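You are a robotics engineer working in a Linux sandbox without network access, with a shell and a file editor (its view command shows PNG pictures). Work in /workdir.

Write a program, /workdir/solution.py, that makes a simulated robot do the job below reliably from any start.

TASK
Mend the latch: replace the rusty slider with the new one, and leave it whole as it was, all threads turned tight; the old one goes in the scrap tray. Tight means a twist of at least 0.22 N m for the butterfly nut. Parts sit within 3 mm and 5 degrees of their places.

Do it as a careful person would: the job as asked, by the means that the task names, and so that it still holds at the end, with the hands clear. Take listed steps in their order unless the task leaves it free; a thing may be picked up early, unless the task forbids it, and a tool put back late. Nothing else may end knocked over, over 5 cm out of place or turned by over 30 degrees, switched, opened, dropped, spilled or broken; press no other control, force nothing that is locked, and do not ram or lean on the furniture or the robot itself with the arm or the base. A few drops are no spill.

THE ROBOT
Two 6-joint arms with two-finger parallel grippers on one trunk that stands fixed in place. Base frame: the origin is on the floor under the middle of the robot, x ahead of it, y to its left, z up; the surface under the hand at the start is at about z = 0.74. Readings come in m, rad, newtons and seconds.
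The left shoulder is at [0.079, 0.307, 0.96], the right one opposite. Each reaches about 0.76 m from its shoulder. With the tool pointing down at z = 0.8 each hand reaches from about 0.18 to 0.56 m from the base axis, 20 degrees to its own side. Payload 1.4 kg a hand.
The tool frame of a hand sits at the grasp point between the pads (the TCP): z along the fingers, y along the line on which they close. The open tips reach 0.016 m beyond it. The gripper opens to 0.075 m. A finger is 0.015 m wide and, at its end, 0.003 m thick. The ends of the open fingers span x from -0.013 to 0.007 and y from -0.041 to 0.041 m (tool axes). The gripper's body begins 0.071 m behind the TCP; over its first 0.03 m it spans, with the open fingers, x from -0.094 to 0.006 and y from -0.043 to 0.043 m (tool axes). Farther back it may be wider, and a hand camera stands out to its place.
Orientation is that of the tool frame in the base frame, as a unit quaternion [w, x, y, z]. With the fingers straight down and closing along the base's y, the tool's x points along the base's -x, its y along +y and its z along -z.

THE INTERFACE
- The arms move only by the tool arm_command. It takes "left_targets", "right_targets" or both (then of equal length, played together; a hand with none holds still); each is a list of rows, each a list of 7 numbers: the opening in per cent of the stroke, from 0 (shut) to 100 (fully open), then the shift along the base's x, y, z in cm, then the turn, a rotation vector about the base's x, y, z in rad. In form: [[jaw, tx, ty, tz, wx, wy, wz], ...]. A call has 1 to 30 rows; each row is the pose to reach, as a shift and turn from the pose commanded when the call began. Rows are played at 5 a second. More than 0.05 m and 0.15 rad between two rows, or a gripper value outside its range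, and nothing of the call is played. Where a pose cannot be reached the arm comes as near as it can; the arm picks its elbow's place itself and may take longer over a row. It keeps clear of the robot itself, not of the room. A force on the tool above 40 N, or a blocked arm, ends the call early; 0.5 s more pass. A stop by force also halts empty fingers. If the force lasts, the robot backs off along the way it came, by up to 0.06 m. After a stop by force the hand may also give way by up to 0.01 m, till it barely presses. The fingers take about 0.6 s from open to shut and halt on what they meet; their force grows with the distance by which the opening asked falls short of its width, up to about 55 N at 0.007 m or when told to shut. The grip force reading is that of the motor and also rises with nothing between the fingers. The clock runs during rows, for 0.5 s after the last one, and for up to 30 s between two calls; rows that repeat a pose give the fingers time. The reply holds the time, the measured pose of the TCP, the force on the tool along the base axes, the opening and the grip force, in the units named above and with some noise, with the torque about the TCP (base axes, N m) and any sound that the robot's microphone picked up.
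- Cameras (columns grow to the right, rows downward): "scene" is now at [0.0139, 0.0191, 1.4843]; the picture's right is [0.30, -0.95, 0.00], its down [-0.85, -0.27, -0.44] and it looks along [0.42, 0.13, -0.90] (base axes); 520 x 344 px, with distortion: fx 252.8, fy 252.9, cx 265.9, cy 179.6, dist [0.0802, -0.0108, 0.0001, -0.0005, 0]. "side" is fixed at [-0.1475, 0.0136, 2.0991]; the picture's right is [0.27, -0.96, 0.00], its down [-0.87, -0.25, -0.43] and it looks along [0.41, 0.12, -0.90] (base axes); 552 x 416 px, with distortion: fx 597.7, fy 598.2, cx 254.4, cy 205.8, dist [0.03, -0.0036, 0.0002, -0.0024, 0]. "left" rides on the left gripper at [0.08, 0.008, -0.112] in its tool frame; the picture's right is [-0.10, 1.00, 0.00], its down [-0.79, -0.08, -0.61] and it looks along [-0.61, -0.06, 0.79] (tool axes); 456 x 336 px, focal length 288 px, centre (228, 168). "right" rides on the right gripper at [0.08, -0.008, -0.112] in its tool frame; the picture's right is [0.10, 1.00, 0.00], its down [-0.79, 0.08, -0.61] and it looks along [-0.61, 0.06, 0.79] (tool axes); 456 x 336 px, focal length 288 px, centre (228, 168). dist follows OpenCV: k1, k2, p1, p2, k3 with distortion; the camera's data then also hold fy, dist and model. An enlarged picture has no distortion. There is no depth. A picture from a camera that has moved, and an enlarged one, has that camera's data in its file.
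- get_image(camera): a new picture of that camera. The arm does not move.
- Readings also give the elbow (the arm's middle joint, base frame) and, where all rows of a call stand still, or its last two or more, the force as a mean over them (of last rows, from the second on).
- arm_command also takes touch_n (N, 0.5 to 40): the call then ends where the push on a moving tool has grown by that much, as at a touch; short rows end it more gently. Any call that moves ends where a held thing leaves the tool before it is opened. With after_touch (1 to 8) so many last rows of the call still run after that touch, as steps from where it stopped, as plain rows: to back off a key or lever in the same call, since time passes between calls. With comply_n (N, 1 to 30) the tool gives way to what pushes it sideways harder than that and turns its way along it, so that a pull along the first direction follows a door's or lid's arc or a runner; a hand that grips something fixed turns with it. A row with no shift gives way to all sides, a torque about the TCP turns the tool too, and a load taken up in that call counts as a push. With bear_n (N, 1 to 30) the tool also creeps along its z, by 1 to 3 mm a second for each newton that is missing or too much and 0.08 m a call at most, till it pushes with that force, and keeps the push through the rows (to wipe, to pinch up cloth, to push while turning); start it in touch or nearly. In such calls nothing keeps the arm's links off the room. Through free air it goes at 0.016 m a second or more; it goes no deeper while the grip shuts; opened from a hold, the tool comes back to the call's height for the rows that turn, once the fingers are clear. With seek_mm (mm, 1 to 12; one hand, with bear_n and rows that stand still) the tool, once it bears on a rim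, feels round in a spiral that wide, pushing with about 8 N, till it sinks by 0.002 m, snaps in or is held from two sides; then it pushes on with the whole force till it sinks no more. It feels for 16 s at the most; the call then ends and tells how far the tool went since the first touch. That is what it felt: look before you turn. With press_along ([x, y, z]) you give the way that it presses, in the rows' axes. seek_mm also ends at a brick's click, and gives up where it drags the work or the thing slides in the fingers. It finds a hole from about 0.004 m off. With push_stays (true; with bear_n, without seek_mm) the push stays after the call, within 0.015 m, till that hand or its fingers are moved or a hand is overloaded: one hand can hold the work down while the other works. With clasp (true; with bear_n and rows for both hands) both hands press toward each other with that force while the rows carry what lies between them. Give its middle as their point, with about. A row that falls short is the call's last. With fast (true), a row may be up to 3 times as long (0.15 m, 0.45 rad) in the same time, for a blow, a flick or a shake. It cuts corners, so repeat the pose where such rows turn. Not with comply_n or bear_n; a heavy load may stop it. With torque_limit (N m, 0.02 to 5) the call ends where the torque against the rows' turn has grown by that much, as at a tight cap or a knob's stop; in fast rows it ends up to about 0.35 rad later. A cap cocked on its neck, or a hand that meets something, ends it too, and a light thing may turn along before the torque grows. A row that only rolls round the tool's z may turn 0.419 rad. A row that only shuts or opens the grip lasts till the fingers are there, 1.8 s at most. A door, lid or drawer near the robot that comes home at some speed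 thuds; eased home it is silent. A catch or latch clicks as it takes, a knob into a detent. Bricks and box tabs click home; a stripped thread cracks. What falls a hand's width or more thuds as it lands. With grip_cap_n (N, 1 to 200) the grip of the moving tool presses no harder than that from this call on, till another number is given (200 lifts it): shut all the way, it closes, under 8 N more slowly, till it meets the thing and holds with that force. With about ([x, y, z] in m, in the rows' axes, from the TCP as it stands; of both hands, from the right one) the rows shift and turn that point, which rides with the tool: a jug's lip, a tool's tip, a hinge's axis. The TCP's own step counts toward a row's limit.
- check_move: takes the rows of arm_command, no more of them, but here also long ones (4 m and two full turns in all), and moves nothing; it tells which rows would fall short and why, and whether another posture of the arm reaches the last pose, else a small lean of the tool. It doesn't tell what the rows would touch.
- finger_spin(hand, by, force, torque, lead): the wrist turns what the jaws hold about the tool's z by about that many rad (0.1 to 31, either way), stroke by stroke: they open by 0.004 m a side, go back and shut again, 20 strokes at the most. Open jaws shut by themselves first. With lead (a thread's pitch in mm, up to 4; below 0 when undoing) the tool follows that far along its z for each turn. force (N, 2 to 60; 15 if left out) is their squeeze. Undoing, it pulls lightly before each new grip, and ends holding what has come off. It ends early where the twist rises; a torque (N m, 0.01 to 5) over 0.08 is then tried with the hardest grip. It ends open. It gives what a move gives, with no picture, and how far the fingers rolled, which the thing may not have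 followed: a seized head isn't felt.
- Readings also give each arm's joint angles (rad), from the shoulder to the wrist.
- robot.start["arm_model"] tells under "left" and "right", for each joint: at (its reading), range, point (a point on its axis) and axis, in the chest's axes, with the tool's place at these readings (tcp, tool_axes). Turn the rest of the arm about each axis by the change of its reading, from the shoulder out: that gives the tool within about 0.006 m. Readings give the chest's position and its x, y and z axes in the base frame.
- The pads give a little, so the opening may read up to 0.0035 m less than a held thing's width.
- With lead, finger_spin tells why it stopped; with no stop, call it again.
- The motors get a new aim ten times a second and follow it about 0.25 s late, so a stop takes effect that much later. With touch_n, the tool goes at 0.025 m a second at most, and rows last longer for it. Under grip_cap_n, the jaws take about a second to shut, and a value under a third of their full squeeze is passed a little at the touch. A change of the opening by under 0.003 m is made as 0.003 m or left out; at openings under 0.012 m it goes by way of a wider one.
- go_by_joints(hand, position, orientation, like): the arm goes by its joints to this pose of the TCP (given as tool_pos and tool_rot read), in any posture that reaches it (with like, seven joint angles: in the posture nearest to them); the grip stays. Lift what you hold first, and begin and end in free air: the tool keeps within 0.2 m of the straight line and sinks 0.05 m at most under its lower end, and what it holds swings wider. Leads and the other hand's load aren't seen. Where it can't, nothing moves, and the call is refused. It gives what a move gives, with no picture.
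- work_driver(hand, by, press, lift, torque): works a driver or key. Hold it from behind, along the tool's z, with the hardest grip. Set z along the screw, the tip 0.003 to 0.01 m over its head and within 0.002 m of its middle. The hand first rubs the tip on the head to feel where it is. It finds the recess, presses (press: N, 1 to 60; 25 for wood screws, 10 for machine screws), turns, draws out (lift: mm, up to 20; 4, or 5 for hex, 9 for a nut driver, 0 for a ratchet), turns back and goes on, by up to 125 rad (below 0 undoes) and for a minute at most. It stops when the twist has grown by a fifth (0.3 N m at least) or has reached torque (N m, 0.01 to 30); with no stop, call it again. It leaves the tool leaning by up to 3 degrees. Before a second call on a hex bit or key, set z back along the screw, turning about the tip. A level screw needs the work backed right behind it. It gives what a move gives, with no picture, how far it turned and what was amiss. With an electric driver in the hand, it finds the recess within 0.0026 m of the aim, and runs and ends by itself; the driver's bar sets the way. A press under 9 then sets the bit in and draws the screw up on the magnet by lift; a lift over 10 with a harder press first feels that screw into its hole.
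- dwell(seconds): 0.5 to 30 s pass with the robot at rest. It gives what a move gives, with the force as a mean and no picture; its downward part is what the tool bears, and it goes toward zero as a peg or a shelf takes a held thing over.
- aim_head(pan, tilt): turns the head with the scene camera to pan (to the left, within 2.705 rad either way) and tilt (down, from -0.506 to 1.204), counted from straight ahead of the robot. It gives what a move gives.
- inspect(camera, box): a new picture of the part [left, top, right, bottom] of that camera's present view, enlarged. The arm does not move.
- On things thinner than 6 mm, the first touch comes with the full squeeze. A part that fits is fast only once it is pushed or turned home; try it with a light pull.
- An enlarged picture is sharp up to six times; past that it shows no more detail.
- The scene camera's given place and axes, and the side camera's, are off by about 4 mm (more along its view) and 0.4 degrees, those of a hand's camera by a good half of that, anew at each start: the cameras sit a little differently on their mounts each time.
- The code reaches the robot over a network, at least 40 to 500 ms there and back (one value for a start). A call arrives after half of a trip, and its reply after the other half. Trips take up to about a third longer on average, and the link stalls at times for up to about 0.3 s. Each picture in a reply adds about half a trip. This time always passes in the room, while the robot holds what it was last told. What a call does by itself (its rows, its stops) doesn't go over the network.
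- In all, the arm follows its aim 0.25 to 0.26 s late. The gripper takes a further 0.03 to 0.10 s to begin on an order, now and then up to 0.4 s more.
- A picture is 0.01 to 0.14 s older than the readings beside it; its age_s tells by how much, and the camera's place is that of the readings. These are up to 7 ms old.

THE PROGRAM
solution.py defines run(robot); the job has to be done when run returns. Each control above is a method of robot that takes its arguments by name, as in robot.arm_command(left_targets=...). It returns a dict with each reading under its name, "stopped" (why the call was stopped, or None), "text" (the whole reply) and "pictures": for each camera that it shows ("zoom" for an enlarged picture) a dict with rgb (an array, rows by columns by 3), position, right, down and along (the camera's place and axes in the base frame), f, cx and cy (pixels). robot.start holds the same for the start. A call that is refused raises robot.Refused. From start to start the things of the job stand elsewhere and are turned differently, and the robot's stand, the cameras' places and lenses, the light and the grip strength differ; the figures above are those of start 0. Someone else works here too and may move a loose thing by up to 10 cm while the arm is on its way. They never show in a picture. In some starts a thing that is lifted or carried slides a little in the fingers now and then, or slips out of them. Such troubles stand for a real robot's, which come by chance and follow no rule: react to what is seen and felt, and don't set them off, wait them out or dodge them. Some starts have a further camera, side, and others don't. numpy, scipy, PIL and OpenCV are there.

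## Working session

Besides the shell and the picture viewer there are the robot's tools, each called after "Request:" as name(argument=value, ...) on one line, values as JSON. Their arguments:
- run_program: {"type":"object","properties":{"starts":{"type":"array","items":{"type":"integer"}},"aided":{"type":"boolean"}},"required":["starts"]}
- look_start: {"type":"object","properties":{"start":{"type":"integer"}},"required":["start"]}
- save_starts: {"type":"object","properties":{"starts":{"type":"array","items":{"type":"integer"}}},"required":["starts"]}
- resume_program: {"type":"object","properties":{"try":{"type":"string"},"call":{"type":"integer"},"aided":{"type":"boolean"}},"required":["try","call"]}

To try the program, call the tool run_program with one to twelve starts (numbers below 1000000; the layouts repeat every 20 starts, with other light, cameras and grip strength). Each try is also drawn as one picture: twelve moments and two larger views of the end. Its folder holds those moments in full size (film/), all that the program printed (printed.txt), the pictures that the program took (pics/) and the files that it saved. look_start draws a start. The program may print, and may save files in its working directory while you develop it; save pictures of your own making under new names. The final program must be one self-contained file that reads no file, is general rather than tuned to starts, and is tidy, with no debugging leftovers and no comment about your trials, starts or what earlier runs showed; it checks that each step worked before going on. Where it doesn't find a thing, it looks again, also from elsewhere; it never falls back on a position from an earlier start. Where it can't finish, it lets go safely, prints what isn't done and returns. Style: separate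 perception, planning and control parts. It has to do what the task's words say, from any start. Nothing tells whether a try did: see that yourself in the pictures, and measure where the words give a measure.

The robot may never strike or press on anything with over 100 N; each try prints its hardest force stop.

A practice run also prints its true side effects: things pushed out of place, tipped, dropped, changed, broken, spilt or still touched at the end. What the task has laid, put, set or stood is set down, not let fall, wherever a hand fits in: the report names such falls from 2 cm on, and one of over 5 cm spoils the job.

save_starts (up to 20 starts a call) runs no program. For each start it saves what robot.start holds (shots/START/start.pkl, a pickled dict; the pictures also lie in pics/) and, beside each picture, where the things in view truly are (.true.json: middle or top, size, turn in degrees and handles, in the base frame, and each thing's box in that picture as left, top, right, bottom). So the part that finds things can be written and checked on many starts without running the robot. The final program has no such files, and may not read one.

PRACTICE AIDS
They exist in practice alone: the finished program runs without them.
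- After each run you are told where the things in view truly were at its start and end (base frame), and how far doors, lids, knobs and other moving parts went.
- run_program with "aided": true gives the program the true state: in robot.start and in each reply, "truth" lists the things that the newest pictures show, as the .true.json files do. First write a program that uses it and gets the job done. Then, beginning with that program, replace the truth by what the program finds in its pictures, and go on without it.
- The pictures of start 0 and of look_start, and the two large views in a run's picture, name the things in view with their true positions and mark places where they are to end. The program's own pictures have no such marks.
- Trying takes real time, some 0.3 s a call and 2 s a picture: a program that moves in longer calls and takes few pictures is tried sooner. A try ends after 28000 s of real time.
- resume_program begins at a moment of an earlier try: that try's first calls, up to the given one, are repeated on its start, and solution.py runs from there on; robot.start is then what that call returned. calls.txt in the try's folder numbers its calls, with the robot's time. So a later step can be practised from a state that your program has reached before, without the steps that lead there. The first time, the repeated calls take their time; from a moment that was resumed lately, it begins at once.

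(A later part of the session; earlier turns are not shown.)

```bash
cd /workdir; cat src/s_hand.py src/r_arm.py
```

```text
# ======================================================================================
# Control 2: what a hand can do
# ======================================================================================

class Hand:
    """An arm with its camera and what it holds."""

    FAR, NEAR = 1.6, 0.6  # how doubtful the hand's pose is after a long and after a short move
    TIGHT = 0.5  # N m as read, which leaves room for the joints' friction over the 0.22 N m that are asked

    def __init__(self, robot, side, scene):
        self.arm, self.scene = Arm(robot, side), scene
        self.camera = HandCamera(robot, side, self.arm.read)
        self.calibrated = self.camera.calibrate(self.arm.width)
        self.load = self.hold = self.grip = None  # the held thing, its pose in the hand's frame, and the grip on it
        self.railed = False  # whether the held thing is a slider that may reach under the cover
        self.parked = False
        self.missed = None  # the thing that the last look did not find
        self.proven = self.arm.faults, self.hold  # as they were at the last good grip

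    @property
    def way(self):
        """How the load is held, for the planner."""
        return self.arm.side, self.grip._replace(pose=inv(self.hold))

    # ---- looking

    def own_shapes(self):
        hand = self.arm.pose
        return [(gripper_shape(self.arm.width), hand)] + ([(SHAPES[self.load], hand @ self.hold)] if self.load else [])

    def view(self, points=None):
        """A new picture, and the camera's true pose."""
        view = self.camera.view(points)
        self.arm.read = self.camera.reading(view)
        return view, self.arm.pose @ self.camera.mount

    def look(self, name, doubt):
        """Correct the hand's pose by a look at a free-lying thing.

        A large correction means that the thing has been moved, unless it stays when the thing has been found anew."""
        arm, scene, (view, _) = self.arm, self.scene, self.view()
        first = not arm.faults.any()
        most = np.inf if name == self.missed else (26 if first else 16) * MM
        for wide in (2.5, 4) if first else (doubt, 2 * doubt):
            seen = self.camera.locate(view, arm.pose, scene.group(name), scene.pose(name), wide, self.own_shapes() + scene.others(name))
            if seen is not None and norm(gap(arm.pose, seen)[:2]) < most:
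                self.missed = None
                arm.correct(seen)
                return view, arm.pose @ self.camera.mount
        self.missed = name
        raise Trouble(f"the {name} is not where it was")

    def look_at_part(self, name):
        """Where a part sits in its carrier."""
        carrier, place = self.scene.places[name]
        fit = self.scene.measure(name, carrier, place, *self.look(carrier, self.NEAR), self.own_shapes())
        if fit.quality < 0.3 or fit.weakest < 0.2:
            raise Trouble(f"the {name} is not to be seen in its place")
        return fit.pose

    def study(self, name):
        """Correct a fallen part's pose by a close look."""
        T, middle = self.scene.pose(name), shift(*SHAPES[name].middle)
        around = apply(inv(self.arm.pose) @ T @ middle, np.vstack([np.eye(3), -np.eye(3)]) * 36 * MM)
        guesses = [T @ middle @ pitch(nod * (12 if name in PEGS else 4) * DEG) @ inv(middle) for nod in (0, -1, 1)]
        spread = [6 * MM, 6 * MM, 6 * MM] + [6 * DEG, 6 * DEG, (6 if name in PEGS else 3) * DEG]
        quality, T = Search(self.scene, name).fit(*self.view(around if name in PEGS else None), guesses, spread, self.own_shapes())
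        if quality < 0.33 or apply(T, SHAPES[name].points)[:, 2].min() < TABLE - 12 * MM:
            raise Trouble(f"the {name} is not where it seemed to lie")
        self.scene.put(name, T)

    def forget_looks(self):
        """A look may have misled the hand, so go back to what was known at its last good grip."""
        (self.arm.faults, self.hold), self.arm.trim = self.proven, np.zeros(6)

    def feel_load(self):
        name = self.load
        if self.has_lost_load():
            raise Trouble(f"the {name} has slipped from the fingers")

    def has_lost_load(self):
        lost = self.load and self.arm.width < self.grip.width - 4 * MM
        if lost:
            self.scene.last[self.load] = self.arm.pose @ self.hold
            self.unload()
        return lost

    def see_load(self):
        self.feel_load()
        hold = self.camera.in_fingers(self.load, self.hold, self.arm.width)
        if hold is None:
            raise Trouble(f"the {self.load} is not to be seen in the fingers")
        self.hold = hold

    # ---- moving

    def travel(self, target):
        arm = self.arm
        legs = Space(self.scene.others()).route(arm.chain, arm.pose, target, max(arm.jaw, arm.width if self.load else 0), self.load, self.hold)
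        self.parked = False
        arm.follow(legs, 20 * MM if self.load else 30 * MM)
        self.feel_load()

    def park(self):
        if not self.parked:
            self.travel(self.arm.chain.parked)
            self.parked = True

    @property
    def low(self):
        return self.arm.pose[2, 3] < TABLE + 55 * MM or not (self.load or self.arm.jaw)

    def rise(self):
        self.arm.move(shift(z=HOVER) @ self.arm.pose, 8 * MM)
        self.feel_load()

    def carrying(self, T, press=0.0, point=(0, 0, 0), urge=0.0):
        """The hand's aim that puts the load at a pose, where a point of it presses down and is urged along its x."""
        hand = T @ inv(self.hold)
        return nudged(hand, self.arm.give(hand, urge * T[:3, 0] - press * UP, apply(self.hold, point)))

    def load_from(self, T):
        """The load's position in the frame T."""
        return (inv(T) @ self.arm.pose @ self.hold)[:3, 3]

    def bear(self):
        """From the next move on, bear the load's weight."""
        weight, point = WEIGHTS[self.load]
        self.arm.burden = (weight * UP, apply(self.hold, point))

    def unload(self):
        self.load, self.railed, self.arm.burden = None, False, np.zeros((2, 3))

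    # ---- taking and leaving

    def reach_round(self, name, grip):
        """Bring the open fingers round a thing."""
        arm, scene = self.arm, self.scene
        arm.jaw, self.grip = grip.opening, grip
        self.travel(shift(z=HOVER) @ scene.pose(name) @ grip.pose)
        self.calibrated = self.calibrated or self.camera.calibrate(arm.width)
        self.sight(name, self.FAR)
        target = scene.pose(name) @ grip.pose
        above = apply(scene.pose(name), SHAPES[name].points)[:, 2].max() - target[2, 3] + 4 * MM
        arm.settle(shift(z=min(above, 28 * MM)) @ target, 2.5 * MM, 8 * MM)
        self.sight(name, self.NEAR)
        self.centre_on(name)

    def sight(self, name, doubt):
        scene = self.scene
        if scene.astray(name):
            self.study(name)
        elif name in SLIDERS and scene.carrier(name) and doubt == self.NEAR:
            scene.put(name, self.look_at_part(name), scene.carrier(name))
        else:
            self.look(scene.root(name), doubt)

    def centre_on(self, name):
        arm, target = self.arm, self.scene.pose(name) @ self.grip.pose
        arm.glide(target, pace=4 * MM)
        if norm(gap(arm.pose, target)[:2]) > 1.5 * MM:
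            arm.glide(shift(*gap(arm.pose, target)[:2] / 2) @ target)
        if norm(gap(arm.pose, target)[:3]) > 6 * MM:
            raise Trouble(f"the fingers do not get round the {name}")

    def shut_on(self, name):
        self.arm.set_jaw(0)
        if abs(self.arm.width - self.grip.width) > 3.5 * MM:
            raise Trouble(f"the fingers have missed the {name}")

    def take(self, name):
        """Shutting on a thing, the fingers bring it to their middle and square it with their faces."""
        self.shut_on(name)
        off = inv(self.arm.pose) @ self.scene.pose(name) @ self.grip.pose
        self.load, self.hold = name, shift(off[0, 3], 0, off[2, 3]) @ pitch(rotvec(off)[1]) @ inv(self.grip.pose)
        self.railed = name in SLIDERS and self.scene.carrier(name) == "plate"
        self.proven = self.arm.faults, self.hold
        self.scene.take(name)
        self.bear()

    def let_go(self, opening=None):
        """Ease off, open the fingers and lift them clear."""
        arm = self.arm
        self.unload()
        arm.move(arm.pose, 5 * MM)
        arm.set_jaw(opening or self.grip.opening)
        self.rise()

    def leave(self, spot):
        self.feel_load()
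        self.scene.put(self.load, spot.place, spot.carrier)
        self.let_go(opening_at(spot, self.grip))

    def break_off(self):
        """Get into free air after a trouble; a load that sits in rails or in a hole is left there."""
        self.arm.play([self.arm.command])
        if not self.load or self.has_lost_load():
            return self.let_go() if self.low else None
        if self.load == "holder":
            return self.let_go()
        if self.railed:
            x = self.load_from(self.scene.pose("plate") @ SEATS[self.load])[0]
            return self.leave(Spot("plate", SEATS[self.load] @ shift(x)))
        for carrier, places in (("plate", SEATS), ("holder", HOLES)):
            if self.load in PEGS and self.scene.knows(carrier):
                x, y, z = self.load_from(self.scene.pose(carrier) @ places[self.load])
                if np.hypot(x, y) < 4 * MM and z < RIMS[self.load, carrier][0] / 2:
                    return self.leave(Spot(carrier, places[self.load] @ shift(z=max(z, 0))))
        return self.rise() if self.low else None

    def set_down(self, spot, T):
        """Lower the load onto a spot, at pose T, till it rests there."""
        arm = self.arm
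        above = self.carrying(shift(z=HOVER) @ T)
        aside = shift(*apply(spin(yaw_of(above)), (-30 * MM, 0, 0)))  # from there the load does not hide the tray's rim
        self.travel(aside @ above if spot.carrier else above)
        self.see_load()
        if spot.carrier:
            self.look(spot.carrier, self.FAR)
        arm.settle(self.carrying(shift(z=28 * MM) @ T), 3 * MM, 8 * MM)
        for depth in np.array([6, 13, 20]) * MM:
            arm.glide(self.carrying(shift(z=-depth) @ T), pace=4 * MM)
            self.feel_load()
            height = gap(T, arm.pose @ self.hold)[2]
            if height > 3 * MM - depth:
                break
        if not 3 * MM - depth < height < 25 * MM:
            raise Trouble(f"the {self.load} does not come to rest where it should")
        self.leave_near(spot, T)

    def drag(self, spot):
        """Move the load along the table to a spot close by."""
        self.arm.glide(self.carrying(spot.place, 0.5))
        if norm(self.load_from(spot.place)) > 8 * MM:
            raise Trouble(f"the {self.load} does not move aside")
        self.leave_near(spot, spot.place)

    def leave_near(self, spot, T):
        """Leave the load where it has come to rest, near a spot whose pose is T."""
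        rested = nudged(T, gap(T, self.arm.pose @ self.hold) * (1, 1, 0, 0, 0, 1))
        self.leave(spot._replace(place=spot.place @ inv(T) @ rested))

    # ---- lock and pin

    def draw_peg(self, carrier):
        """Pull the held peg straight out, and see that its carrier stays down."""
        arm, start = self.arm, self.arm.pose
        for pull in np.array([12, 22, 34, 48]) * MM:
            arm.glide(shift(z=pull) @ start, pace=1.5 * MM)
            self.feel_load()
            if gap(start, arm.pose)[2] > pull / 2:
                break
        else:
            raise Trouble(f"the {self.load} does not come out")
        arm.glide(shift(z=max(pull, RIMS[self.load, carrier][0] + 10 * MM)) @ start, pace=2 * MM)
        self.see_load()
        self.look(carrier, self.NEAR)

    def pass_rim(self, T, rim, press):
        """Rest the peg's foot lightly on a rim and circle outward till it sinks in; tells whether it did."""
        self.feel_load()
        for inner, outer in np.array([(0, 0.1), (0.6, 1.9), (1.9, 3.2)]) * MM:
            spiral = [shift(r * np.cos(r / (0.16 * MM)), r * np.sin(r / (0.16 * MM)), -0.5 * MM) for r in np.arange(inner, outer, 0.1 * MM)]
            pressing = [self.carrying(step @ shift(z=rim) @ T, press) for step in (*spiral, shift(z=-0.5 * MM), shift(z=-5 * MM))]
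            self.arm.glide(*([] if inner else [self.carrying(shift(z=rim) @ T)]), *pressing, pace=2 * MM)
            if self.load_from(T)[2] < rim - 3.5 * MM:
                return True
        return False

    def insert_peg(self, spot, T):
        """Lead the held peg down its hole; where it stays on a rim, lift it, look again and try anew."""
        arm = self.arm
        self.travel(self.carrying(shift(z=HOVER) @ T))
        self.look(spot.carrier, self.FAR)
        for inner, rim in enumerate(RIMS[self.load, spot.carrier]):
            for attempt in range(4):
                if attempt or not inner:
                    arm.settle(self.carrying(shift(z=rim + 5 * MM) @ T), 2 * MM, 6 * MM)
                    self.see_load()
                    self.look(spot.carrier, self.NEAR)
                    arm.settle(self.carrying(shift(z=rim + 3.5 * MM) @ T), 1 * MM)
                if self.pass_rim(T, rim, 2.5 + attempt if inner else 1.2):
                    break
            else:
                raise Trouble(f"the {self.load} does not find its hole")
        self.sink(T)

    def sink(self, T):
        for press in (1, 3, 5):
            self.arm.glide(self.carrying(T), self.carrying(T, press), pace=2 * MM)
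            if self.load_from(T)[2] < 8 * MM:
                return
        raise Trouble(f"the {self.load} sticks in its hole")

    def push_home(self, T):
        """Press the held peg into the latch till it snaps in, or harder than any push fit needs, and let it go."""
        arm, name = self.arm, self.load
        home = shift(z=-self.load_from(T)[2]) @ arm.pose @ self.hold
        arm.sounds = ""
        for force in (8, 13, 18, 23, 27):
            arm.glide(self.carrying(home, force), pace=4 * MM)
            if "snap" in arm.sounds:
                break
        arm.move(self.carrying(home, 2), 4 * MM)
        self.leave(Spot("plate", SEATS[name]))
        if arm.sounds.rfind("pop") > arm.sounds.rfind("snap"):
            raise Trouble(f"the {name} has come loose again")

    # ---- sliders

    def shove(self, name, end):
        """Push a slider along its rails with one of the open fingers, so that it cannot be wedged."""
        arm, scene, grip = self.arm, self.scene, self.grip
        seat = scene.pose("plate") @ SEATS[name]
        here = (inv(seat) @ scene.pose(name))[0, 3]
        play = np.sign(end - here) * (arm.width - grip.width) / 2
        for stop in np.linspace(here, end, int(abs(end - here) / (28 * MM)) + 2)[1:]:
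            arm.glide(seat @ shift(stop + play) @ grip.pose, pace=4 * MM)
            here = (inv(seat) @ arm.pose)[0, 3] - grip.pose[0, 3] - play
            scene.put(name, SEATS[name] @ shift(here), "plate")
            if abs(here - stop) > 10 * MM:
                raise Trouble(f"the {name} does not slide")
        self.centre_on(name)

    def slide(self, seat, end, urge=0.0, press=2.0):
        """Slide the held slider between its rails toward a distance from its seat; returns the one it gets to.

        If the soft arm were merely left behind, it would twist the slider and wedge it; urged on, it does not."""
        self.arm.glide(self.carrying(seat @ shift(end), press, (max(0, -end - 50 * MM) * 0.8, 0, 0), urge), pace=4 * MM)
        self.feel_load()
        return self.load_from(seat)[0]

    def draw_slider(self, seat):
        """Draw the held slider's tip from under the cover, see that it is clear, and lift it."""
        for urge in (2.5, 4.5, 7):
            self.slide(seat, 2 * MM - SLIDE, -urge)
            self.look("plate", self.FAR)
            if self.load_from(seat)[0] < 4 * MM - SLIDE:
                self.railed = False
                return self.rise()
        raise Trouble(f"the {self.load} does not come clear of the cover")

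    def enter_slider(self, seat):
        """Lay the held slider between the rails and push its tip under the cover, so far that it lies by itself."""
        arm, entry, tip = self.arm, seat @ shift(-SLIDE), np.array([100 * MM, 0, 0])
        self.travel(self.carrying(shift(z=HOVER) @ entry))
        self.see_load()
        self.look("plate", self.FAR)
        for sway in np.array([3, 6, 9]) * MM:
            arm.settle(self.carrying(shift(z=12 * MM) @ entry), 2 * MM, 6 * MM)
            self.see_load()
            self.look("plate", self.NEAR)
            arm.settle(self.carrying(shift(z=8 * MM) @ entry), 1 * MM)
            swaying = [entry] + [entry @ shift(0, side * sway, -2 * MM) for side in (1, -1, 0.5, -0.3, 0)]
            arm.glide(*(self.carrying(T, 1.0, tip) for T in swaying), pace=1.5 * MM)
            self.slide(seat, -SLIDE, 0, 4.5)
            self.railed = True
            if any(self.slide(seat, 26 * MM - SLIDE, urge, 4.5) > 18 * MM - SLIDE for urge in (2.5, 4.5)):
                return self.leave(Spot("plate", SEATS[self.load] @ shift(self.load_from(seat)[0])))
            self.draw_slider(seat)
        raise Trouble(f"the {self.load} does not go under the cover")

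    def seat_slider(self, seat):
        """Slide the held slider to its very place; the shut fingers tell where it is."""
        aim = 0.0
        for _ in range(12):
            self.look("plate", self.NEAR)
            if abs(self.load_from(seat)[0]) < 0.7 * MM:
                return self.leave(Spot("plate", SEATS[self.load]))
            aim = np.clip(aim - 0.8 * self.slide(seat, aim), -10 * MM, 10 * MM)
        raise Trouble(f"the {self.load} does not come to its place")

    # ---- nuts

    def turn_nut(self, nut, grip):
        """One clockwise stroke on a nut; tells whether it ended tight."""
        arm = self.arm
        self.reach_round(nut, grip)
        self.shut_on(nut)
        start, axis = arm.pose, shift(*self.scene.pose(nut)[:3, 3])
        for angle in np.arange(0.08, 0.9, 0.06):
            arm.move(axis @ spin(-angle) @ inv(axis) @ start, 3 * MM)
            twist = arm.torque[2]
            if twist > self.TIGHT:
                break
        self.scene.put(nut, self.scene.places[nut][1] @ spin(gap(start, arm.pose)[5]), "plate")
        self.let_go()
        return twist > self.TIGHT


# ======================================================================================
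# Control 1: one arm
# ======================================================================================

class Arm:
    """Moves a hand to true poses, though its joints are soft, stick, and are read with an error."""

    STROKE = 75 * MM
    STIFFNESS = np.array([80, 80, 80, 11, 11, 10])
    FAULTS = np.r_[np.array([0.6, 0.8, 1.2, 2.5, 1.5, 1.5]) * DEG, 5 * MM, 5 * MM, 3 * MM, [0.5 * DEG] * 3]
    MOST_TRIM = np.array([6 * MM] * 3 + [1.2 * DEG] * 3)
    WIGGLES = np.array([7, 16, 19, 13, 12, 9]) * 1e-3 * np.array(list(itertools.product((1, -1), repeat=6)))[:32]

    def __init__(self, robot, side):
        self.robot, self.side = robot, side
        start = robot.start
        self.chain = Chain(start["arm_model"][side], frame(start["chest position"], start["chest axes"]))
        self.note(start)
        self.command = self.read
        self.jaw = self.width
        self.faults = np.zeros(12)  # in units of FAULTS: what takes the hand from its reading to where it is seen
        self.trim = np.zeros(6)  # from where the unloaded hand comes to rest to its command
        self.burden = np.zeros((2, 3))  # the force with which the hand bears a load, and its point in the hand's frame
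        self.sounds = ""  # all that was heard since this was last emptied

    def note(self, reply):
        def value(name):
            return np.array(reply[f"{self.side}_{name}"], float)
        turn = Rotation.from_quat(np.roll(value("tool_rot"), -1)).as_matrix()
        self.read = pose(value("tool_pos"), turn) @ TOOL_TO_HAND
        self.width, self.force, self.torque = float(value("width")), value("ft_force"), value("ft_torque")

    def fault_effects(self, read):
        """How errors of the six joints, and of the scene as a whole, shift and turn the hand."""
        return np.c_[self.chain.jacobian(read), np.eye(6)] * self.FAULTS

    @property
    def pose(self):
        """Where the hand truly is, as far as is known."""
        return nudged(self.read, self.fault_effects(self.read) @ self.faults)

    def correct(self, true_pose):
        for _ in range(2):
            self.faults = self.faults + np.linalg.pinv(self.fault_effects(self.read)) @ gap(self.pose, true_pose)

    def give(self, T, force, point):
        """How far beyond pose T the hand has to aim to push with a force at a point of its frame."""
        jacobian = self.chain.jacobian(T)
        return jacobian @ (jacobian.T @ np.r_[force, np.cross(T[:3, :3] @ point, force)] / self.STIFFNESS)

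    def command_for(self, target):
        """The command under which the hand, with its burden, rests at a true pose."""
        aim = target
        for _ in range(3):
            aim = nudged(target, -self.fault_effects(aim) @ self.faults)
        return nudged(aim, self.trim + self.give(aim, *self.burden))

    def play(self, commands):
        for last in range(len(commands), 0, -25)[::-1]:
            rows, chunk = [], commands[max(0, last - 25):last]
            for command in chunk:
                step = gap(self.command @ inv(TOOL_TO_HAND), command @ inv(TOOL_TO_HAND))
                rows.append(np.r_[np.clip(100 * self.jaw / self.STROKE, 0, 100), 100 * step[:3], step[3:]].tolist())
            try:
                reply = self.robot.arm_command(**{f"{self.side}_targets": rows})
            except self.robot.Refused as refusal:
                raise Trouble(f"a move of the {self.side} arm was refused: {refusal}") from refusal
            self.note(reply)
            self.command = chunk[-1]
            self.sounds += "".join(line for line in reply["text"].splitlines() if line.startswith("heard"))
            if reply["stopped"] or "out of reach" in reply["text"]:
                self.command = self.read
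                raise Trouble(f"the {self.side} arm {reply['stopped'] or 'fell short'}")

    def move(self, target, pace=20 * MM):
        """A plain move; it ends some millimetres off."""
        self.follow([(target, False)], pace)

    def follow(self, legs, pace):
        commands = [self.command]
        for target, swing in legs:
            commands += self.chain.between(commands[-1], self.command_for(target), pace, swing)
            commands += commands[-1:]
        self.play(commands[1:])

    def glide(self, *targets, pace=3 * MM):
        """An exact move: a wiggle, which leaves the finger ends nearly still, frees the joints from their friction."""
        commands = [self.command]
        for target in targets:
            commands += self.chain.between(commands[-1], self.command_for(target), pace)
        wiggles = self.WIGGLES @ self.chain.jacobian(commands[-1]).T
        wiggle = wiggles[np.linalg.norm(wiggles[:, :3], axis=1).argmin()]
        wiggle = wiggle * min(1, 0.027 / norm(wiggle[3:]))
        fading = [*2.7 * 0.86 ** np.arange(15), 0]
        sizes = [1.8] * len(commands[1:]) + fading
        commands = commands[1:] + commands[-1:] * len(fading)
        self.play([nudged(command, wiggle * size * (-1) ** i) for i, (command, size) in enumerate(zip(commands, sizes))])

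    def settle(self, target, within, pace=3 * MM):
        """Bring the hand, in free air, to a target, and learn the trim on the way."""
        for _ in range(3):
            self.glide(target, pace=pace)
            miss = gap(self.pose, target)
            size = norm(miss[:3] * (1, 1, 0.4))
            self.trim = np.clip(self.trim + miss * (0.7 if size > 2.5 * MM else 0.35), -self.MOST_TRIM, self.MOST_TRIM)
            if size < within:
                return
        if size > 4 * MM:
            self.trim = np.zeros(6)
            raise Trouble(f"something is in the {self.side} hand's way")

    def set_jaw(self, width):
        self.jaw = width
        self.play([self.command] * 3)
```

```bash
cd /workdir; cat src/c_models.py src/m_chain.py src/n_space.py src/o_plan.py
```

```text
SLIDERS, PEGS = ("rusty slider", "new slider"), ("lock", "pin")
NUTS, LEAFLETS = ("first nut", "second nut"), ("first leaflet", "second leaflet")


def plate_shape():
    s = Shape().box(-150, 150, -88, 88, 0, 4.2).box(-105, 105, -72, 72, 15, 18)
    for y in (-61, 0, 61):
        s.box(-148.5, 148.5, y - 14.4, y + 14.4, 4.2, 14)
    for side in (-1, 1):
        s.circle(-92.2, 60 * side, 5, 18.8).circle(92.2, 60 * side, 5, 18.8)
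        s.box(-60, 95.7, 15.7 * side, 19.8 * side, 18, 22)
        s.cylinder(40, 52 * side, 3, 25, 38, foot=False)
    return s.circle(-28, 0, 4.5, 18)


def slider_shape():
    s = Shape().prism([(-105, -15), (98, -15), (105, -9), (105, 9), (98, 15), (-105, 15)], 0, 6)
    s.box(-105, -99, -15, 15, 6, 34)
    return s.outline([(-86, -5), (-41, -5), (-41, 5), (-86, 5)], 6).circle(20, 0, 9.5, 6)


def cover_shape():
    s = Shape().box(-28, 28, -67, 67, 0, 3.6)
    return s.cylinder(0, 0, 15, 3.6, 20).circle(0, 0, 8.3, 20)


def lock_shape():
    s = Shape(1.0).cylinder(0, 0, 8, 2.2, 35, top=False).cylinder(0, 0, 12.05, 36.5, 51.55)
    return s.circle(0, 0, 10.55, 53).circle(0, 0, 5.25, 53.15).circle(0, 0, 3, 53.15)


def pin_shape():
    s = Shape(1.0).cylinder(0, 0, 3.5, 1.85, 19, top=False).cylinder(0, 0, 9, 19.2, 21.3, top=False)
    return s.cylinder(0, 0, 7.2, 21.3, 38.3, foot=False)


def nut_shape():
    s = Shape(1.0).cylinder(0, 0, 8, 0, 10).circle(0, 0, 4.3, 10)
    for side in (-1, 1):
        s.solid([(side * x, y, z) for x, z in ((7, 2), (7, 11), (11, 22), (19, 22), (19, 11)) for y in (-2.5, 2.5)])
    return s


def holder_shape():
    return Shape().box(-55, 55, -30, 30, 0, 40).circle(26, 0, 9.2, 40).circle(-26, 0, 4.7, 40)


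def tray_shape():
    s, wall = Shape(3.0), ((0.3, 24.7), (2.7, 25.1), (1.2, 3.5), (5.3, 5.2))
    for side in (-1, 1):
        for inset, z in wall:
            s.line((-110, (50 - inset) * side, z), (110, (50 - inset) * side, z))
            s.line(((125 - inset) * side, -36, z), ((125 - inset) * side, 36, z))
        s.solid([(x, (50 - inset) * side, z) for inset, z in wall for x in (-125, 125)])
        s.solid([((125 - inset) * side, y, z) for inset, z in wall for y in (-50, 50)])
    return s.block((-122, 122), (-47, 47), (0, 4))


def leaflet_shape():
    s = Shape(6.0).box(-97, 96, -210, 210, 0, 2, foot=False)
    s.solid([(x, y, z) for x, z in ((-96, 2), (56, 265), (60, 263), (-92, 2)) for y in (-210, 210)])
    s.line((60, -210, 263), (60, 210, 263)).line((-91.5, -210, 2.2), (-91.5, 210, 2.2))
    for side in (-1, 1):
        s.line((-96, 210 * side, 2), (56, 210 * side, 265)).line((-92, 210 * side, 2), (60, 210 * side, 263))
        s.line((90, 126 * side, 2), (29, 126 * side, 210))
        s.solid([(x, 126 * side + y, z) for x, z in ((90, 2), (29, 210), (-92, 2)) for y in (-1, 1)])
    return s


def robot_shape():
    """The deck that carries the arms, and their swivels."""
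    s = Shape().block((-150, 155), (-445, 445), (0, 135))
    return s.block((0, 115), (255, 360), (135, 260)).block((0, 115), (-360, -255), (135, 260))


def gripper_shape(width):
    """In the hand's frame: origin between the finger ends, z up the fingers, the camera toward -x."""
    s, half = Shape(1.0), width / 2 / MM
    for side in (-1, 1):
        def at(*corners):
            return [(x, side * (half + y), z) for x, y, z in corners]
        for path in (at((-6.55, 2, 0), (-6.55, 0, 0), (6.55, 0, 0), (40.5, 1.38, 40)),
                     at((-6.04, 3.38, 2), (-5.99, 7.71, 26.07), (-5.52, 18.44, 51))):
            for a, b in zip(path, path[1:]):
                s.line(a, b)
        waist = ((-7, 0, 26), (-6, 7.7, 26), (29, 0, 26), (29, 7.7, 26))
        s.solid(at((-6.5, 0, 0), (-6.5, 3, 0), (6.5, 0, 0), (6.5, 3, 0), *waist))
        s.solid(at(*waist, (-5.5, 19, 51), (-7, 1, 75), (-5, 23, 75), (70, 1, 75), (70, 23, 75)))
    return s.block((-7, 94), (-62, 62), (68, 120))


SHAPES = {"plate": plate_shape(), "cover": cover_shape(), "lock": lock_shape(), "pin": pin_shape(),
          "holder": holder_shape(), "tray": tray_shape(), **dict.fromkeys(NUTS, nut_shape()),
          **dict.fromkeys(SLIDERS, slider_shape()), **dict.fromkeys(LEAFLETS, leaflet_shape()),
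          "robot": robot_shape()}

# Where each part sits in the whole latch, in the plate's frame (x toward the slider's tip).
SEATS = {"cover": shift(40 * MM, 0, 25 * MM), "lock": shift(40 * MM, 0, 10 * MM), "pin": shift(-28 * MM, 0, 6 * MM),
         **{nut: shift(40 * MM, y * MM, 28.6 * MM) for nut, y in zip(NUTS, (-52, 52))},
         **dict.fromkeys(SLIDERS, shift(20 * MM, 0, 18 * MM))}
SLIDE = 121 * MM  # drawn back this far, a slider is clear of the cover

# The weight (N) of each thing that is carried, and where it acts.
WEIGHTS = {"lock": (1.5, UP * 32 * MM), "pin": (0.15, UP * 25 * MM), "holder": (1.8, UP * 20 * MM),
           **dict.fromkeys(SLIDERS, (2.9, np.array([-7, 0, 3]) * MM))}

# Where the pegs stand in the holder, and how far above its place a peg's foot passes the rim of a hole.
HOLES = {"lock": shift(26 * MM, 0, 5 * MM), "pin": shift(-26 * MM, 0, 21 * MM)}
RIMS = {("lock", "holder"): [35 * MM], ("lock", "plate"): [35 * MM, 14 * MM],
        ("pin", "holder"): [19 * MM], ("pin", "plate"): [18 * MM, 12 * MM]}
LYING_TILTS = {"lock": 83 * DEG, "pin": 95 * DEG}

# How far a part may be shifted and turned from where it is thought to sit in a hole, in the rails, or in the tray.
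PLAY = {"hole": [0.5 * MM, 0.5 * MM, 3 * MM] + [0.3 * DEG] * 3, "plate": [5 * MM, 0.5 * MM, 0.3 * MM] + [0.2 * DEG] * 3,
        "tray": [5 * MM, 5 * MM, 1 * MM, 0.5 * DEG, 0.5 * DEG, 2 * DEG]}

# The colour of each part, as ranges of redness and yellowness, and points of it that show that colour.
COLOURS = {"lock": ((0, 0.6), (0.33, 2)), "pin": ((0.55, 2), (-1, 0.35)),
           "rusty slider": ((0.3, 0.8), (0.05, 0.5)), "new slider": ((-1, 0.11), (-1, 0.13))}
HEARTS = {"lock": np.outer(np.arange(28, 48, 3), UP * MM), "pin": np.outer(np.arange(23, 37, 3), UP * MM),
          **dict.fromkeys(SLIDERS, np.array(list(itertools.product(range(-90, 100, 12), (-10, 10), [6]))) * MM)}


# ======================================================================================
# Planning 1: the reach of an arm
# ======================================================================================

# The hand's frame lies between the finger ends: z up the fingers, y along their closing line.
TOOL_TO_HAND = pose((0, 0, 16 * MM), np.diag([-1.0, 1.0, -1.0]))


class Chain:
    """An arm: a swivel, three hinges in one upright plane, and a wrist that rolls and twists.

    Points in that plane are complex numbers: outward + 1j * height."""

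    JOINTS = [0, 1, 3, 4, 5, 6]

    def __init__(self, model, chest):
        points = apply(chest, np.array(model["point"])[self.JOINTS])
        axes = unit(np.array(model["axis"])[self.JOINTS] @ chest[:3, :3].T)
        hand = chest @ frame(model["tcp"], model["tool_axes"]) @ TOOL_TO_HAND
        wrist = points[5] + axes[5] * (axes[5] @ (points[4] - points[5]))
        self.base = points[0] * (1, 1, 0)
        self.wrist = apply(inv(hand), wrist)
        out = unit((wrist - self.base) * (1, 1, 0))
        self.shoulder, elbow, knuckle, wrist = (np.array([*points[1:4], wrist]) - self.base) @ (out + 1j * UP)
        self.upper, self.fore = abs(elbow - self.shoulder), abs(knuckle - elbow)
        self.knuckle = (knuckle - wrist) * np.exp(1j * np.arctan2(out @ hand[:3, 2], hand[2, 2]))
        angles, _, own_axes = self.posture(hand)
        travel = (np.array(model["range"]) - np.array(model["at"])[:, None])[self.JOINTS]
        self.limits = angles[:, None] + np.sort(travel * np.sign((axes * own_axes).sum(1))[:, None])

    def posture(self, T):
        """The six joints' angles, places and axes for one hand pose or an array of them."""
        x, y, z, at = np.moveaxis(T[..., :3, :], -1, 0)
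        wrist = T[..., :3, :3] @ self.wrist + at
        out = unit((wrist - self.base) * (1, 1, 0))
        side, plane = np.cross(UP, out), out + 1j * UP
        nod = np.arctan2((out * z).sum(-1), z[..., 2])
        knuckle = ((wrist - self.base) * plane).sum(-1) + self.knuckle * np.exp(-1j * nod)
        span = knuckle - self.shoulder
        bend = np.arccos(np.clip((abs(span) ** 2 - self.upper ** 2 - self.fore ** 2) / (2 * self.upper * self.fore), -1, 1))
        lift = np.angle(span) + np.angle(self.upper + self.fore * np.exp(1j * bend))
        angles = [np.arctan2(out[..., 1], out[..., 0]), -lift, bend, nod + lift - bend,
                  -np.arcsin((side * z).sum(-1).clip(-1, 1)), np.arctan2((side * x).sum(-1), (side * y).sum(-1))]

        def spatial(flat):
            return (np.conj(flat)[..., None] * plane).real
        hinges = [self.base + spatial(p) for p in
                  (0j, self.shoulder, self.shoulder + self.upper * np.exp(1j * lift), knuckle)]
        axes = [spatial(1j), side, side, side, spatial(np.exp(-1j * nod)), z]
        return np.stack(angles, -1), np.stack([*hinges, wrist, wrist], -2), np.stack(axes, -2)

    def jacobian(self, T):
        _, places, axes = self.posture(T)
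        return np.c_[np.cross(axes, T[:3, 3] - places), axes].T

    def room(self, T):
        """How far (rad) the joints stay from their ends and from a straight elbow; below 0: out of reach."""
        angles = self.posture(T)[0]
        to_ends = np.minimum(angles - self.limits[:, 0], self.limits[:, 1] - angles).min(-1)
        return np.minimum(to_ends, (angles[..., 2] - 0.25) / 2)

    def bearing(self, T):
        return np.arctan2(T[1, 3] - self.base[1], T[0, 3] - self.base[0])

    def between(self, A, B, pace, swing=False):
        """Hand poses from A to B, straight or swinging round the swivel; the wrist never passes its ends."""
        def numbers(T):
            bearing, heading = self.bearing(T), yaw_of(T)
            place = (bearing, norm((T[:3, 3] - self.base)[:2]), T[2, 3]) if swing else T[:3, 3]
            return np.r_[place, bearing + wrap(heading - bearing), rotvec(spin(-heading) @ T)]

        def hand(n):
            place = self.base + (n[1] * np.cos(n[0]), n[1] * np.sin(n[0]), n[2]) if swing else n[:3]
            return shift(*place) @ spin(n[3]) @ pose(turn=n[4:])
        a, b = numbers(A), numbers(B)
        length = norm((b - a)[:3] * (max(a[1], b[1]) if swing else 1, 1, 1))
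        count = int(max(length / pace, norm((b - a)[3:]) / min(0.12, 5 * pace))) + 1
        return [hand(n) for n in np.linspace(a, b, count + 1)[1:]]

    @property
    def parked(self):
        """A hand pose beside the robot, out of the other arm's way and of the head's sight."""
        return shift(*self.base) @ spin(np.sign(self.base[1]) * 80 * DEG) @ shift(0.22, 0, TABLE + 0.25)


# ======================================================================================
# Planning 2: keeping clear of things
# ======================================================================================

def lattice(*levels):
    """Points that fill a stack of rectangles (z, x0, x1, y0, y1 in mm), the closer the lower they lie."""
    levels, points = np.array(levels, float), []
    z = levels[0, 0]
    while z < levels[-1, 0]:
        spacing = 3 + 0.18 * z
        _, x0, x1, y0, y1 = (np.interp(z, levels[:, 0], column) for column in levels.T)
        points += itertools.product(*(np.linspace(a, b, int((b - a) / spacing) + 2) for a, b in ((x0, x1), (y0, y1))), [z])
        z += spacing
    return np.array(points) * MM


class Space:
    """The room that is left between some things, given as (shape, pose)."""

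    FINGER = lattice((0, -6.5, 6.5, 0, 3), (26, -7, 29, 0, 8), (51, -7, 50, 0, 19), (68, -7, 64, 0, 22))
    BODY = np.vstack([lattice((68, -7, 94, -48, 48), (100, -7, 94, -62, 62), (130, 9, 79, -35, 35), (160, 9, 79, -35, 35)),
                      lattice((100, -105, -55, -32, 32), (165, -105, -30, -32, 32))])

    def __init__(self, things):
        self.solids = [planes @ inv(T) for shape, T in things for planes in shape.solids]
        corners = [apply(T, c) for shape, T in things for c in shape.corners]
        self.bounds = np.array([(c.min(0) - 40 * MM, c.max(0) + 40 * MM) for c in corners])

    def clearance(self, points, margins=0.0):
        """The least distance from any point to any thing, less that point's margin; 30 mm at the most."""
        near = ((points > self.bounds[:, :1]) & (points < self.bounds[:, 1:])).all(2)
        margins = np.broadcast_to(margins, len(points))
        return min([30 * MM] + [((planes[:, :3] @ points[some].T + planes[:, 3:]).max(0) - margins[some]).min()
                                for planes, some in zip(self.solids, near) if some.any()])

    def around_hand(self, chain, T, opening):
        """The clearance of fingers, gripper, camera and wrist."""
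        finger = self.FINGER + (0, opening / 2, 0)
        points = np.vstack([finger, finger * (1, -1, 1), self.BODY])
        _, places, axes = chain.posture(T)
        wrist = places[4] + np.outer(np.linspace(-56, 72, 5) * MM, axes[4])
        return min(self.clearance(apply(T, points), 0.06 * points[:, 2]), self.clearance(wrist, 46 * MM),
                   apply(T, self.BODY)[:, 2].min() - TABLE - 6 * MM)

    def around_thing(self, name, T):
        points = SHAPES[name].points
        return self.clearance(apply(T, points[::len(points) // 120 + 1]))

    def route(self, chain, start, end, opening, load=None, hold=None):
        """The clearest way for a hand, as (pose, whether to swing there): up and in, across, and out and down."""
        def clearance(T):
            return min(self.around_hand(chain, T, opening), self.around_thing(load, T @ hold) if load else 1)

        def corner(T, level, radius):
            out = (T[:3, 3] - chain.base) * (1, 1, 0)
            return shift(*(out * min(0, radius / norm(out) - 1) + UP * max(0, TABLE + level - T[2, 3]))) @ T
        ends = [(T[:3, 3], clearance(T) - 1 * MM) for T in (start, end)]
        least_room = min(0.06, chain.room(start), chain.room(end)) - 0.01
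        best, best_legs = -16 * MM, None
        for level, radius, swing in sorted(itertools.product((0, 0.1, 0.125, 0.16, 0.21), (0.6, 0.44, 0.38, 0.32, 0.26), (False, True)),
                                           key=lambda way: way[0] - way[1]):
            legs = [(corner(start, level, radius), False), (corner(end, level, radius), swing), (end, False)]
            path = [start]
            for T, swung in legs:
                path += chain.between(path[-1], T, 20 * MM, swung)
            worst = 0 if chain.room(np.array(path)).min() > least_room else best
            for T in path[::2] + path[1::2]:
                if worst <= best:
                    break
                worst = min(worst, clearance(T) - min(18 * MM, *(gap_there + 0.3 * norm(T[:3, 3] - at) for at, gap_there in ends)))
            if worst > best:
                best, best_legs = worst, legs
            if best >= 0:
                break
        if best_legs is None:
            raise Trouble("there is no clear way for the hand")
        return best_legs


# ======================================================================================
# Planning 3: which hand takes a thing how, and where it is put down on the way
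# ======================================================================================

Grip = namedtuple("Grip", "pose width opening cost")  # the hand's pose in the thing's frame
Spot = namedtuple("Spot", "carrier place cost", defaults=[0.0])  # a pose in a carrier, or (None) on the table
HOVER = 48 * MM  # a hand comes and goes this far above its grip


def grips_for(name, lying=False):
    """A peg that is not upright is taken with such a lean that the hand can turn it upright."""
    def family(middle, depth, turns, width, opening, leans=(0, -10, 10, -20, 20, -30, 30, -40), cost=0.0):
        return [Grip(shift(*(middle + UP * min(abs(lean), 40) / 12) * MM) @ spin(turn * DEG) @ pitch(lean * DEG) @ shift(z=-depth * MM),
                     width * MM, opening * MM, cost + (lean / 35) ** 2) for turn in turns for lean in leans]
    if name in SLIDERS:
        return family((-102, 0, 23), 10, (90, -90), 6, 26) + family((-7, 0, 7), 6.2, (0, 180), 30, 48, (0, -15, 15, -30), 2.0)
    if name in NUTS:
        return family((0, 0, 17), 7, (90, -90), 38, 55, (0, -10, 10, -20, 20))
    if name == "holder":
        return family((0, 0, 30), 10, (0, 180), 60, 75)
    if not lying:
        height, width, opening = (46, 24, 40) if name == "lock" else (31, 15, 32)
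        return family((0, 0, height), 7.5, range(0, 360, 15), width, opening)
    return [grip for height, width in ([(43.5, 24), (21, 16)] if name == "lock" else [(28.5, 15)])
            for turn, sign, cost in ((0, -1, 0.0), (180, 1, 3.0))
            for grip in family((0, 0, height), width / 5, [turn], width, width + 10, sign * np.arange(-20, 146, 5), cost)]


def opening_at(spot, grip):
    return grip.width + 10 * MM if spot.carrier == "tray" else grip.opening


def passage(name, spot):
    """The poses, in the spot's carrier, through which a thing is taken from a spot into free air."""
    poses = [spot.place]
    if name in NUTS:
        return [spot.place @ spin(-angle) for angle in (0, 0.4, 0.8)] + [shift(z=HOVER) @ spot.place @ spin(-0.6)]
    if name in SLIDERS and spot.carrier == "plate":
        poses = [SEATS[name] @ shift(-part * SLIDE) for part in (0, 0.3, 0.6, 0.8, 1)]
    return poses + [shift(z=height) @ poses[-1] for height in (HOVER / 2, HOVER)]


class Planner:
    """Chooses hands, grips and resting places."""

    CHANGE = 3.0  # the cost of putting a thing down and taking it anew
    SPARE = 6 * MM  # how far from its resting place a thing may come to lie

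    def __init__(self, scene, chains):
        self.scene, self.chains = scene, chains
        self.chosen, self.shunned = [], []  # the last choice, and those that led to trouble, as (thing, side, grip's pose)

    def shun_last_choice(self):
        self.chosen, self.shunned = [], self.shunned + self.chosen

    def ways(self, name, lying=False):
        """The (side, grip) pairs for a thing; those that are like a shunned one cost more."""
        def cost(side, grip):
            return grip.cost + sum(max(0, 1 - norm(gap(grip.pose, T)[3:]) / 0.5) for *whose, T in self.shunned if whose == [name, side])
        return [(side, grip._replace(cost=cost(side, grip))) for side in self.chains for grip in grips_for(name, lying)]

    def poses(self, name, spot):
        return (self.scene.pose(spot.carrier) if spot.carrier else np.eye(4)) @ np.array(passage(name, spot))

    def free_spots(self, name, xs, ys, yaws, lie=np.eye(4)):
        """Those of a grid of poses at which a thing, lying in some way, finds room on the table."""
        free = self.scene.ground.copy()
        for shape, T in self.scene.others(name, "robot"):
            corners = (apply(T, np.vstack(shape.corners))[:, 1::-1] - (Chart.YS[0], Chart.XS[0])) / Chart.GRAIN
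            cv2.fillConvexPoly(free, cv2.convexHull(np.rint(corners).astype(np.int32)), 0)
        x, y, yaw = (a.reshape(-1, 1) for a in np.meshgrid(xs, ys, yaws))
        half_length, half_width = apply(lie, SHAPES[name].points)[:, :2].max(0)
        along = np.linspace(-1, 1, 9) * (half_length - 0.6 * half_width)
        margin = Chart.at(Chart.depths(free), x + along * np.cos(yaw), y + along * np.sin(yaw)).min(1) - half_width
        return [Spot(None, pose((x[i, 0], y[i, 0], TABLE), (0, 0, yaw[i, 0])) @ lie, max(0, 1.6 - margin[i] / (20 * MM)))
                for i in np.flatnonzero(margin > 11 * MM)]

    def rests(self, name, lying=False):
        """The spots at which a part can be put down on the table."""
        lie = pitch(LYING_TILTS[name] if lying else 0) @ shift(*-SHAPES[name].middle * UP)
        lie = shift(z=-apply(lie, np.vstack([SHAPES[name].points, np.zeros(3)]))[:, 2].min()) @ lie
        step = 1 if name in SLIDERS else 2
        return self.free_spots(name, np.arange(0.2, 0.62, 0.02 * step), np.arange(-0.36, 0.76, 0.015 * step), np.arange(0, 360, 10 * step) * DEG, lie)

    def reach_costs(self, poses, ways, spare=0.0):
        """For things' passages (n, m, 4, 4) and each (side, grip): how hard the arm has to stretch."""
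        room = np.array([self.chains[side].room(poses @ grip.pose).min(1) for side, grip in ways]).T
        return np.where(room > 0.09 + 6 * spare, (np.maximum(0.32 - room, 0) / 0.14) ** 2, np.inf)

    def clutter_cost(self, name, spot, side, grip, space, spare=0.0, lies_there=False):
        """How narrowly hand and thing pass the other things at a spot. Round a fallen part the fingers may brush them."""
        poses, chain, opening = self.poses(name, spot), self.chains[side], opening_at(spot, grip)
        least = min(space.around_hand(chain, T @ grip.pose, opening) for T in [*poses, shift(z=HOVER) @ poses[0]])
        if lies_there and not spot.carrier:
            return np.inf if least < -2 * MM else (max(0, 15 * MM - least) / (8 * MM)) ** 2 + (max(0, 4 * MM - least) / MM) ** 2
        if least < 0.5 * MM:
            return np.inf
        space = Space(self.scene.others(name, spot.carrier)) if spot.carrier else space
        least = min(min(space.around_hand(chain, T @ grip.pose, opening), space.around_thing(name, T)) for T in poses)
        return np.inf if least < 3 * MM + spare else (max(0, 15 * MM - least) / (8 * MM)) ** 2

    def choose_grip(self, name):
        """The best (side, grip) for working on a thing where it is."""
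        spot, space, ways = Spot(*self.scene.places[name]), Space(self.scene.others(name)), self.ways(name)
        costs = self.reach_costs(self.poses(name, spot)[None], ways)[0] + [grip.cost for _, grip in ways]
        for k in np.flatnonzero(costs < np.inf):
            costs[k] += self.clutter_cost(name, spot, *ways[k], space)
        if costs.min() == np.inf:
            raise Trouble(f"no hand gets at the {name}")
        return self._choose(name, *ways[costs.argmin()])

    def _choose(self, name, side, grip):
        self.chosen = [(name, side, grip.pose)]
        return side, grip

    def next_move(self, name, goals, held=None):
        """The first (side, grip, spot) of the cheapest chain of moves that takes a thing to one of the goals.

        held is the (side, grip) of a thing that is in a hand already; with no goals, that is just put down."""
        lying = name in PEGS and (tilt_of(held[1].pose) > 45 * DEG if held else tilt_of(self.scene.pose(name)) > 12 * DEG)
        ways, space = self.ways(name, lying) + [held] * bool(held), Space(self.scene.others(name))
        goals = goals or self.rests(name, lying)
        groups = [goals[:1] if held else [Spot(*self.scene.places[name])], goals, self.rests(name, lying) if lying or name in SLIDERS else []]
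        if not goals:
            raise Trouble(f"there is no room for the {name}")
        spots = [spot for group in groups for spot in group]
        costs = np.vstack([self.reach_costs(np.array([self.poses(name, spot) for spot in group]), ways, spare)
                           for group, spare in zip(groups, (0, 0, self.SPARE)) if group])
        costs += np.add.outer([spot.cost for spot in spots], [grip.cost for _, grip in ways]) / 2
        checked = set()
        if held:
            costs[0, :-1], costs[0, -1], checked = np.inf, 0, {(0, len(ways) - 1)}
        while True:
            chain = self._cheapest(costs, len(goals))
            if not chain:
                raise Trouble(f"no hand can take the {name} where it has to go")
            unchecked = [pair for pair in chain if pair not in checked]
            if not unchecked:
                return (*self._choose(name, *ways[chain[1][1]]), spots[chain[1][0]])
            for i, k in unchecked:
                costs[i, k] += self.clutter_cost(name, spots[i], *ways[k], space, self.SPARE * (i > len(goals)), i == 0)
            checked.update(unchecked)

    def _cheapest(self, costs, goals):
        """The (spot, way) pairs, taking and putting in turn, from spot 0 to one of the next few spots."""
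        to_go = np.full(len(costs), np.inf)
        to_go[1:1 + goals] = 0
        stages = []
        for _ in range(4):
            putting = costs + to_go[:, None]
            taking = costs + putting.min(0)
            stages.append((taking, putting))
            to_go = np.minimum(to_go, taking.min(1) + self.CHANGE)
        chain, at = [], 0
        while to_go[0] < np.inf and not 1 <= at <= goals:
            taking, putting = stages.pop()
            way = taking[at].argmin()
            chain += [(at, way), (putting[:, way].argmin(), way)]
            at = chain[-1][0]
        return chain

    def goals(self, name, carrier):
        """The spots that a thing may end at in a carrier."""
        if carrier == "tray":
            return [Spot(carrier, shift(0, y * MM, 4 * MM) @ spin((way + turn) * DEG) @ shift(5 * MM), abs(y) / 20 + abs(turn) / 10)
                    for way in (0, 180) for y, turn in ((0, 0), (-14, 0), (14, 0), (0, -8), (0, 8))]
        if name in SLIDERS:
            return [Spot(carrier, SEATS[name])]
        place = HOLES[name] if carrier == "holder" else SEATS[name]
        return [Spot(carrier, place @ spin(turn * DEG), 20.0 * (carrier == "plate" and turn > 0)) for turn in range(0, 360, 15)]

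    def holder_goals(self):
        """If the holder, with the pegs in it, would be in the way of the sliders: spots near by where it is not."""
        name, here = "rusty slider", self.scene.pose("holder")
        finger = Space.FINGER + (0, grips_for(name)[0].opening / 2, 0)
        fingers = apply(grips_for(name)[0].pose, np.vstack([finger * (x, y, 1) for x in (-1, 1) for y in (-1, 1)]))
        swept = np.vstack([apply(T, np.vstack([fingers, SHAPES[name].points])) for T in self.poses(name, Spot("plate", SEATS[name]))])

        def clearance(T):
            return Space([(SHAPES["holder"], T)] + [(SHAPES[peg], T @ HOLES[peg]) for peg in PEGS]).clearance(swept)
        if clearance(here) > 8 * MM:
            return []
        steps = np.arange(-100, 101, 5) * MM
        spots = [spot._replace(cost=spot.cost + norm(gap(here, spot.place)[:3]) / (3 * MM))
                 for spot in self.free_spots("holder", here[0, 3] + steps, here[1, 3] + steps, [yaw_of(here)])]
        clear = (spot for spot in sorted(spots, key=lambda spot: spot.cost) if clearance(spot.place) > 12 * MM)
        return list(itertools.islice(clear, 20))
```

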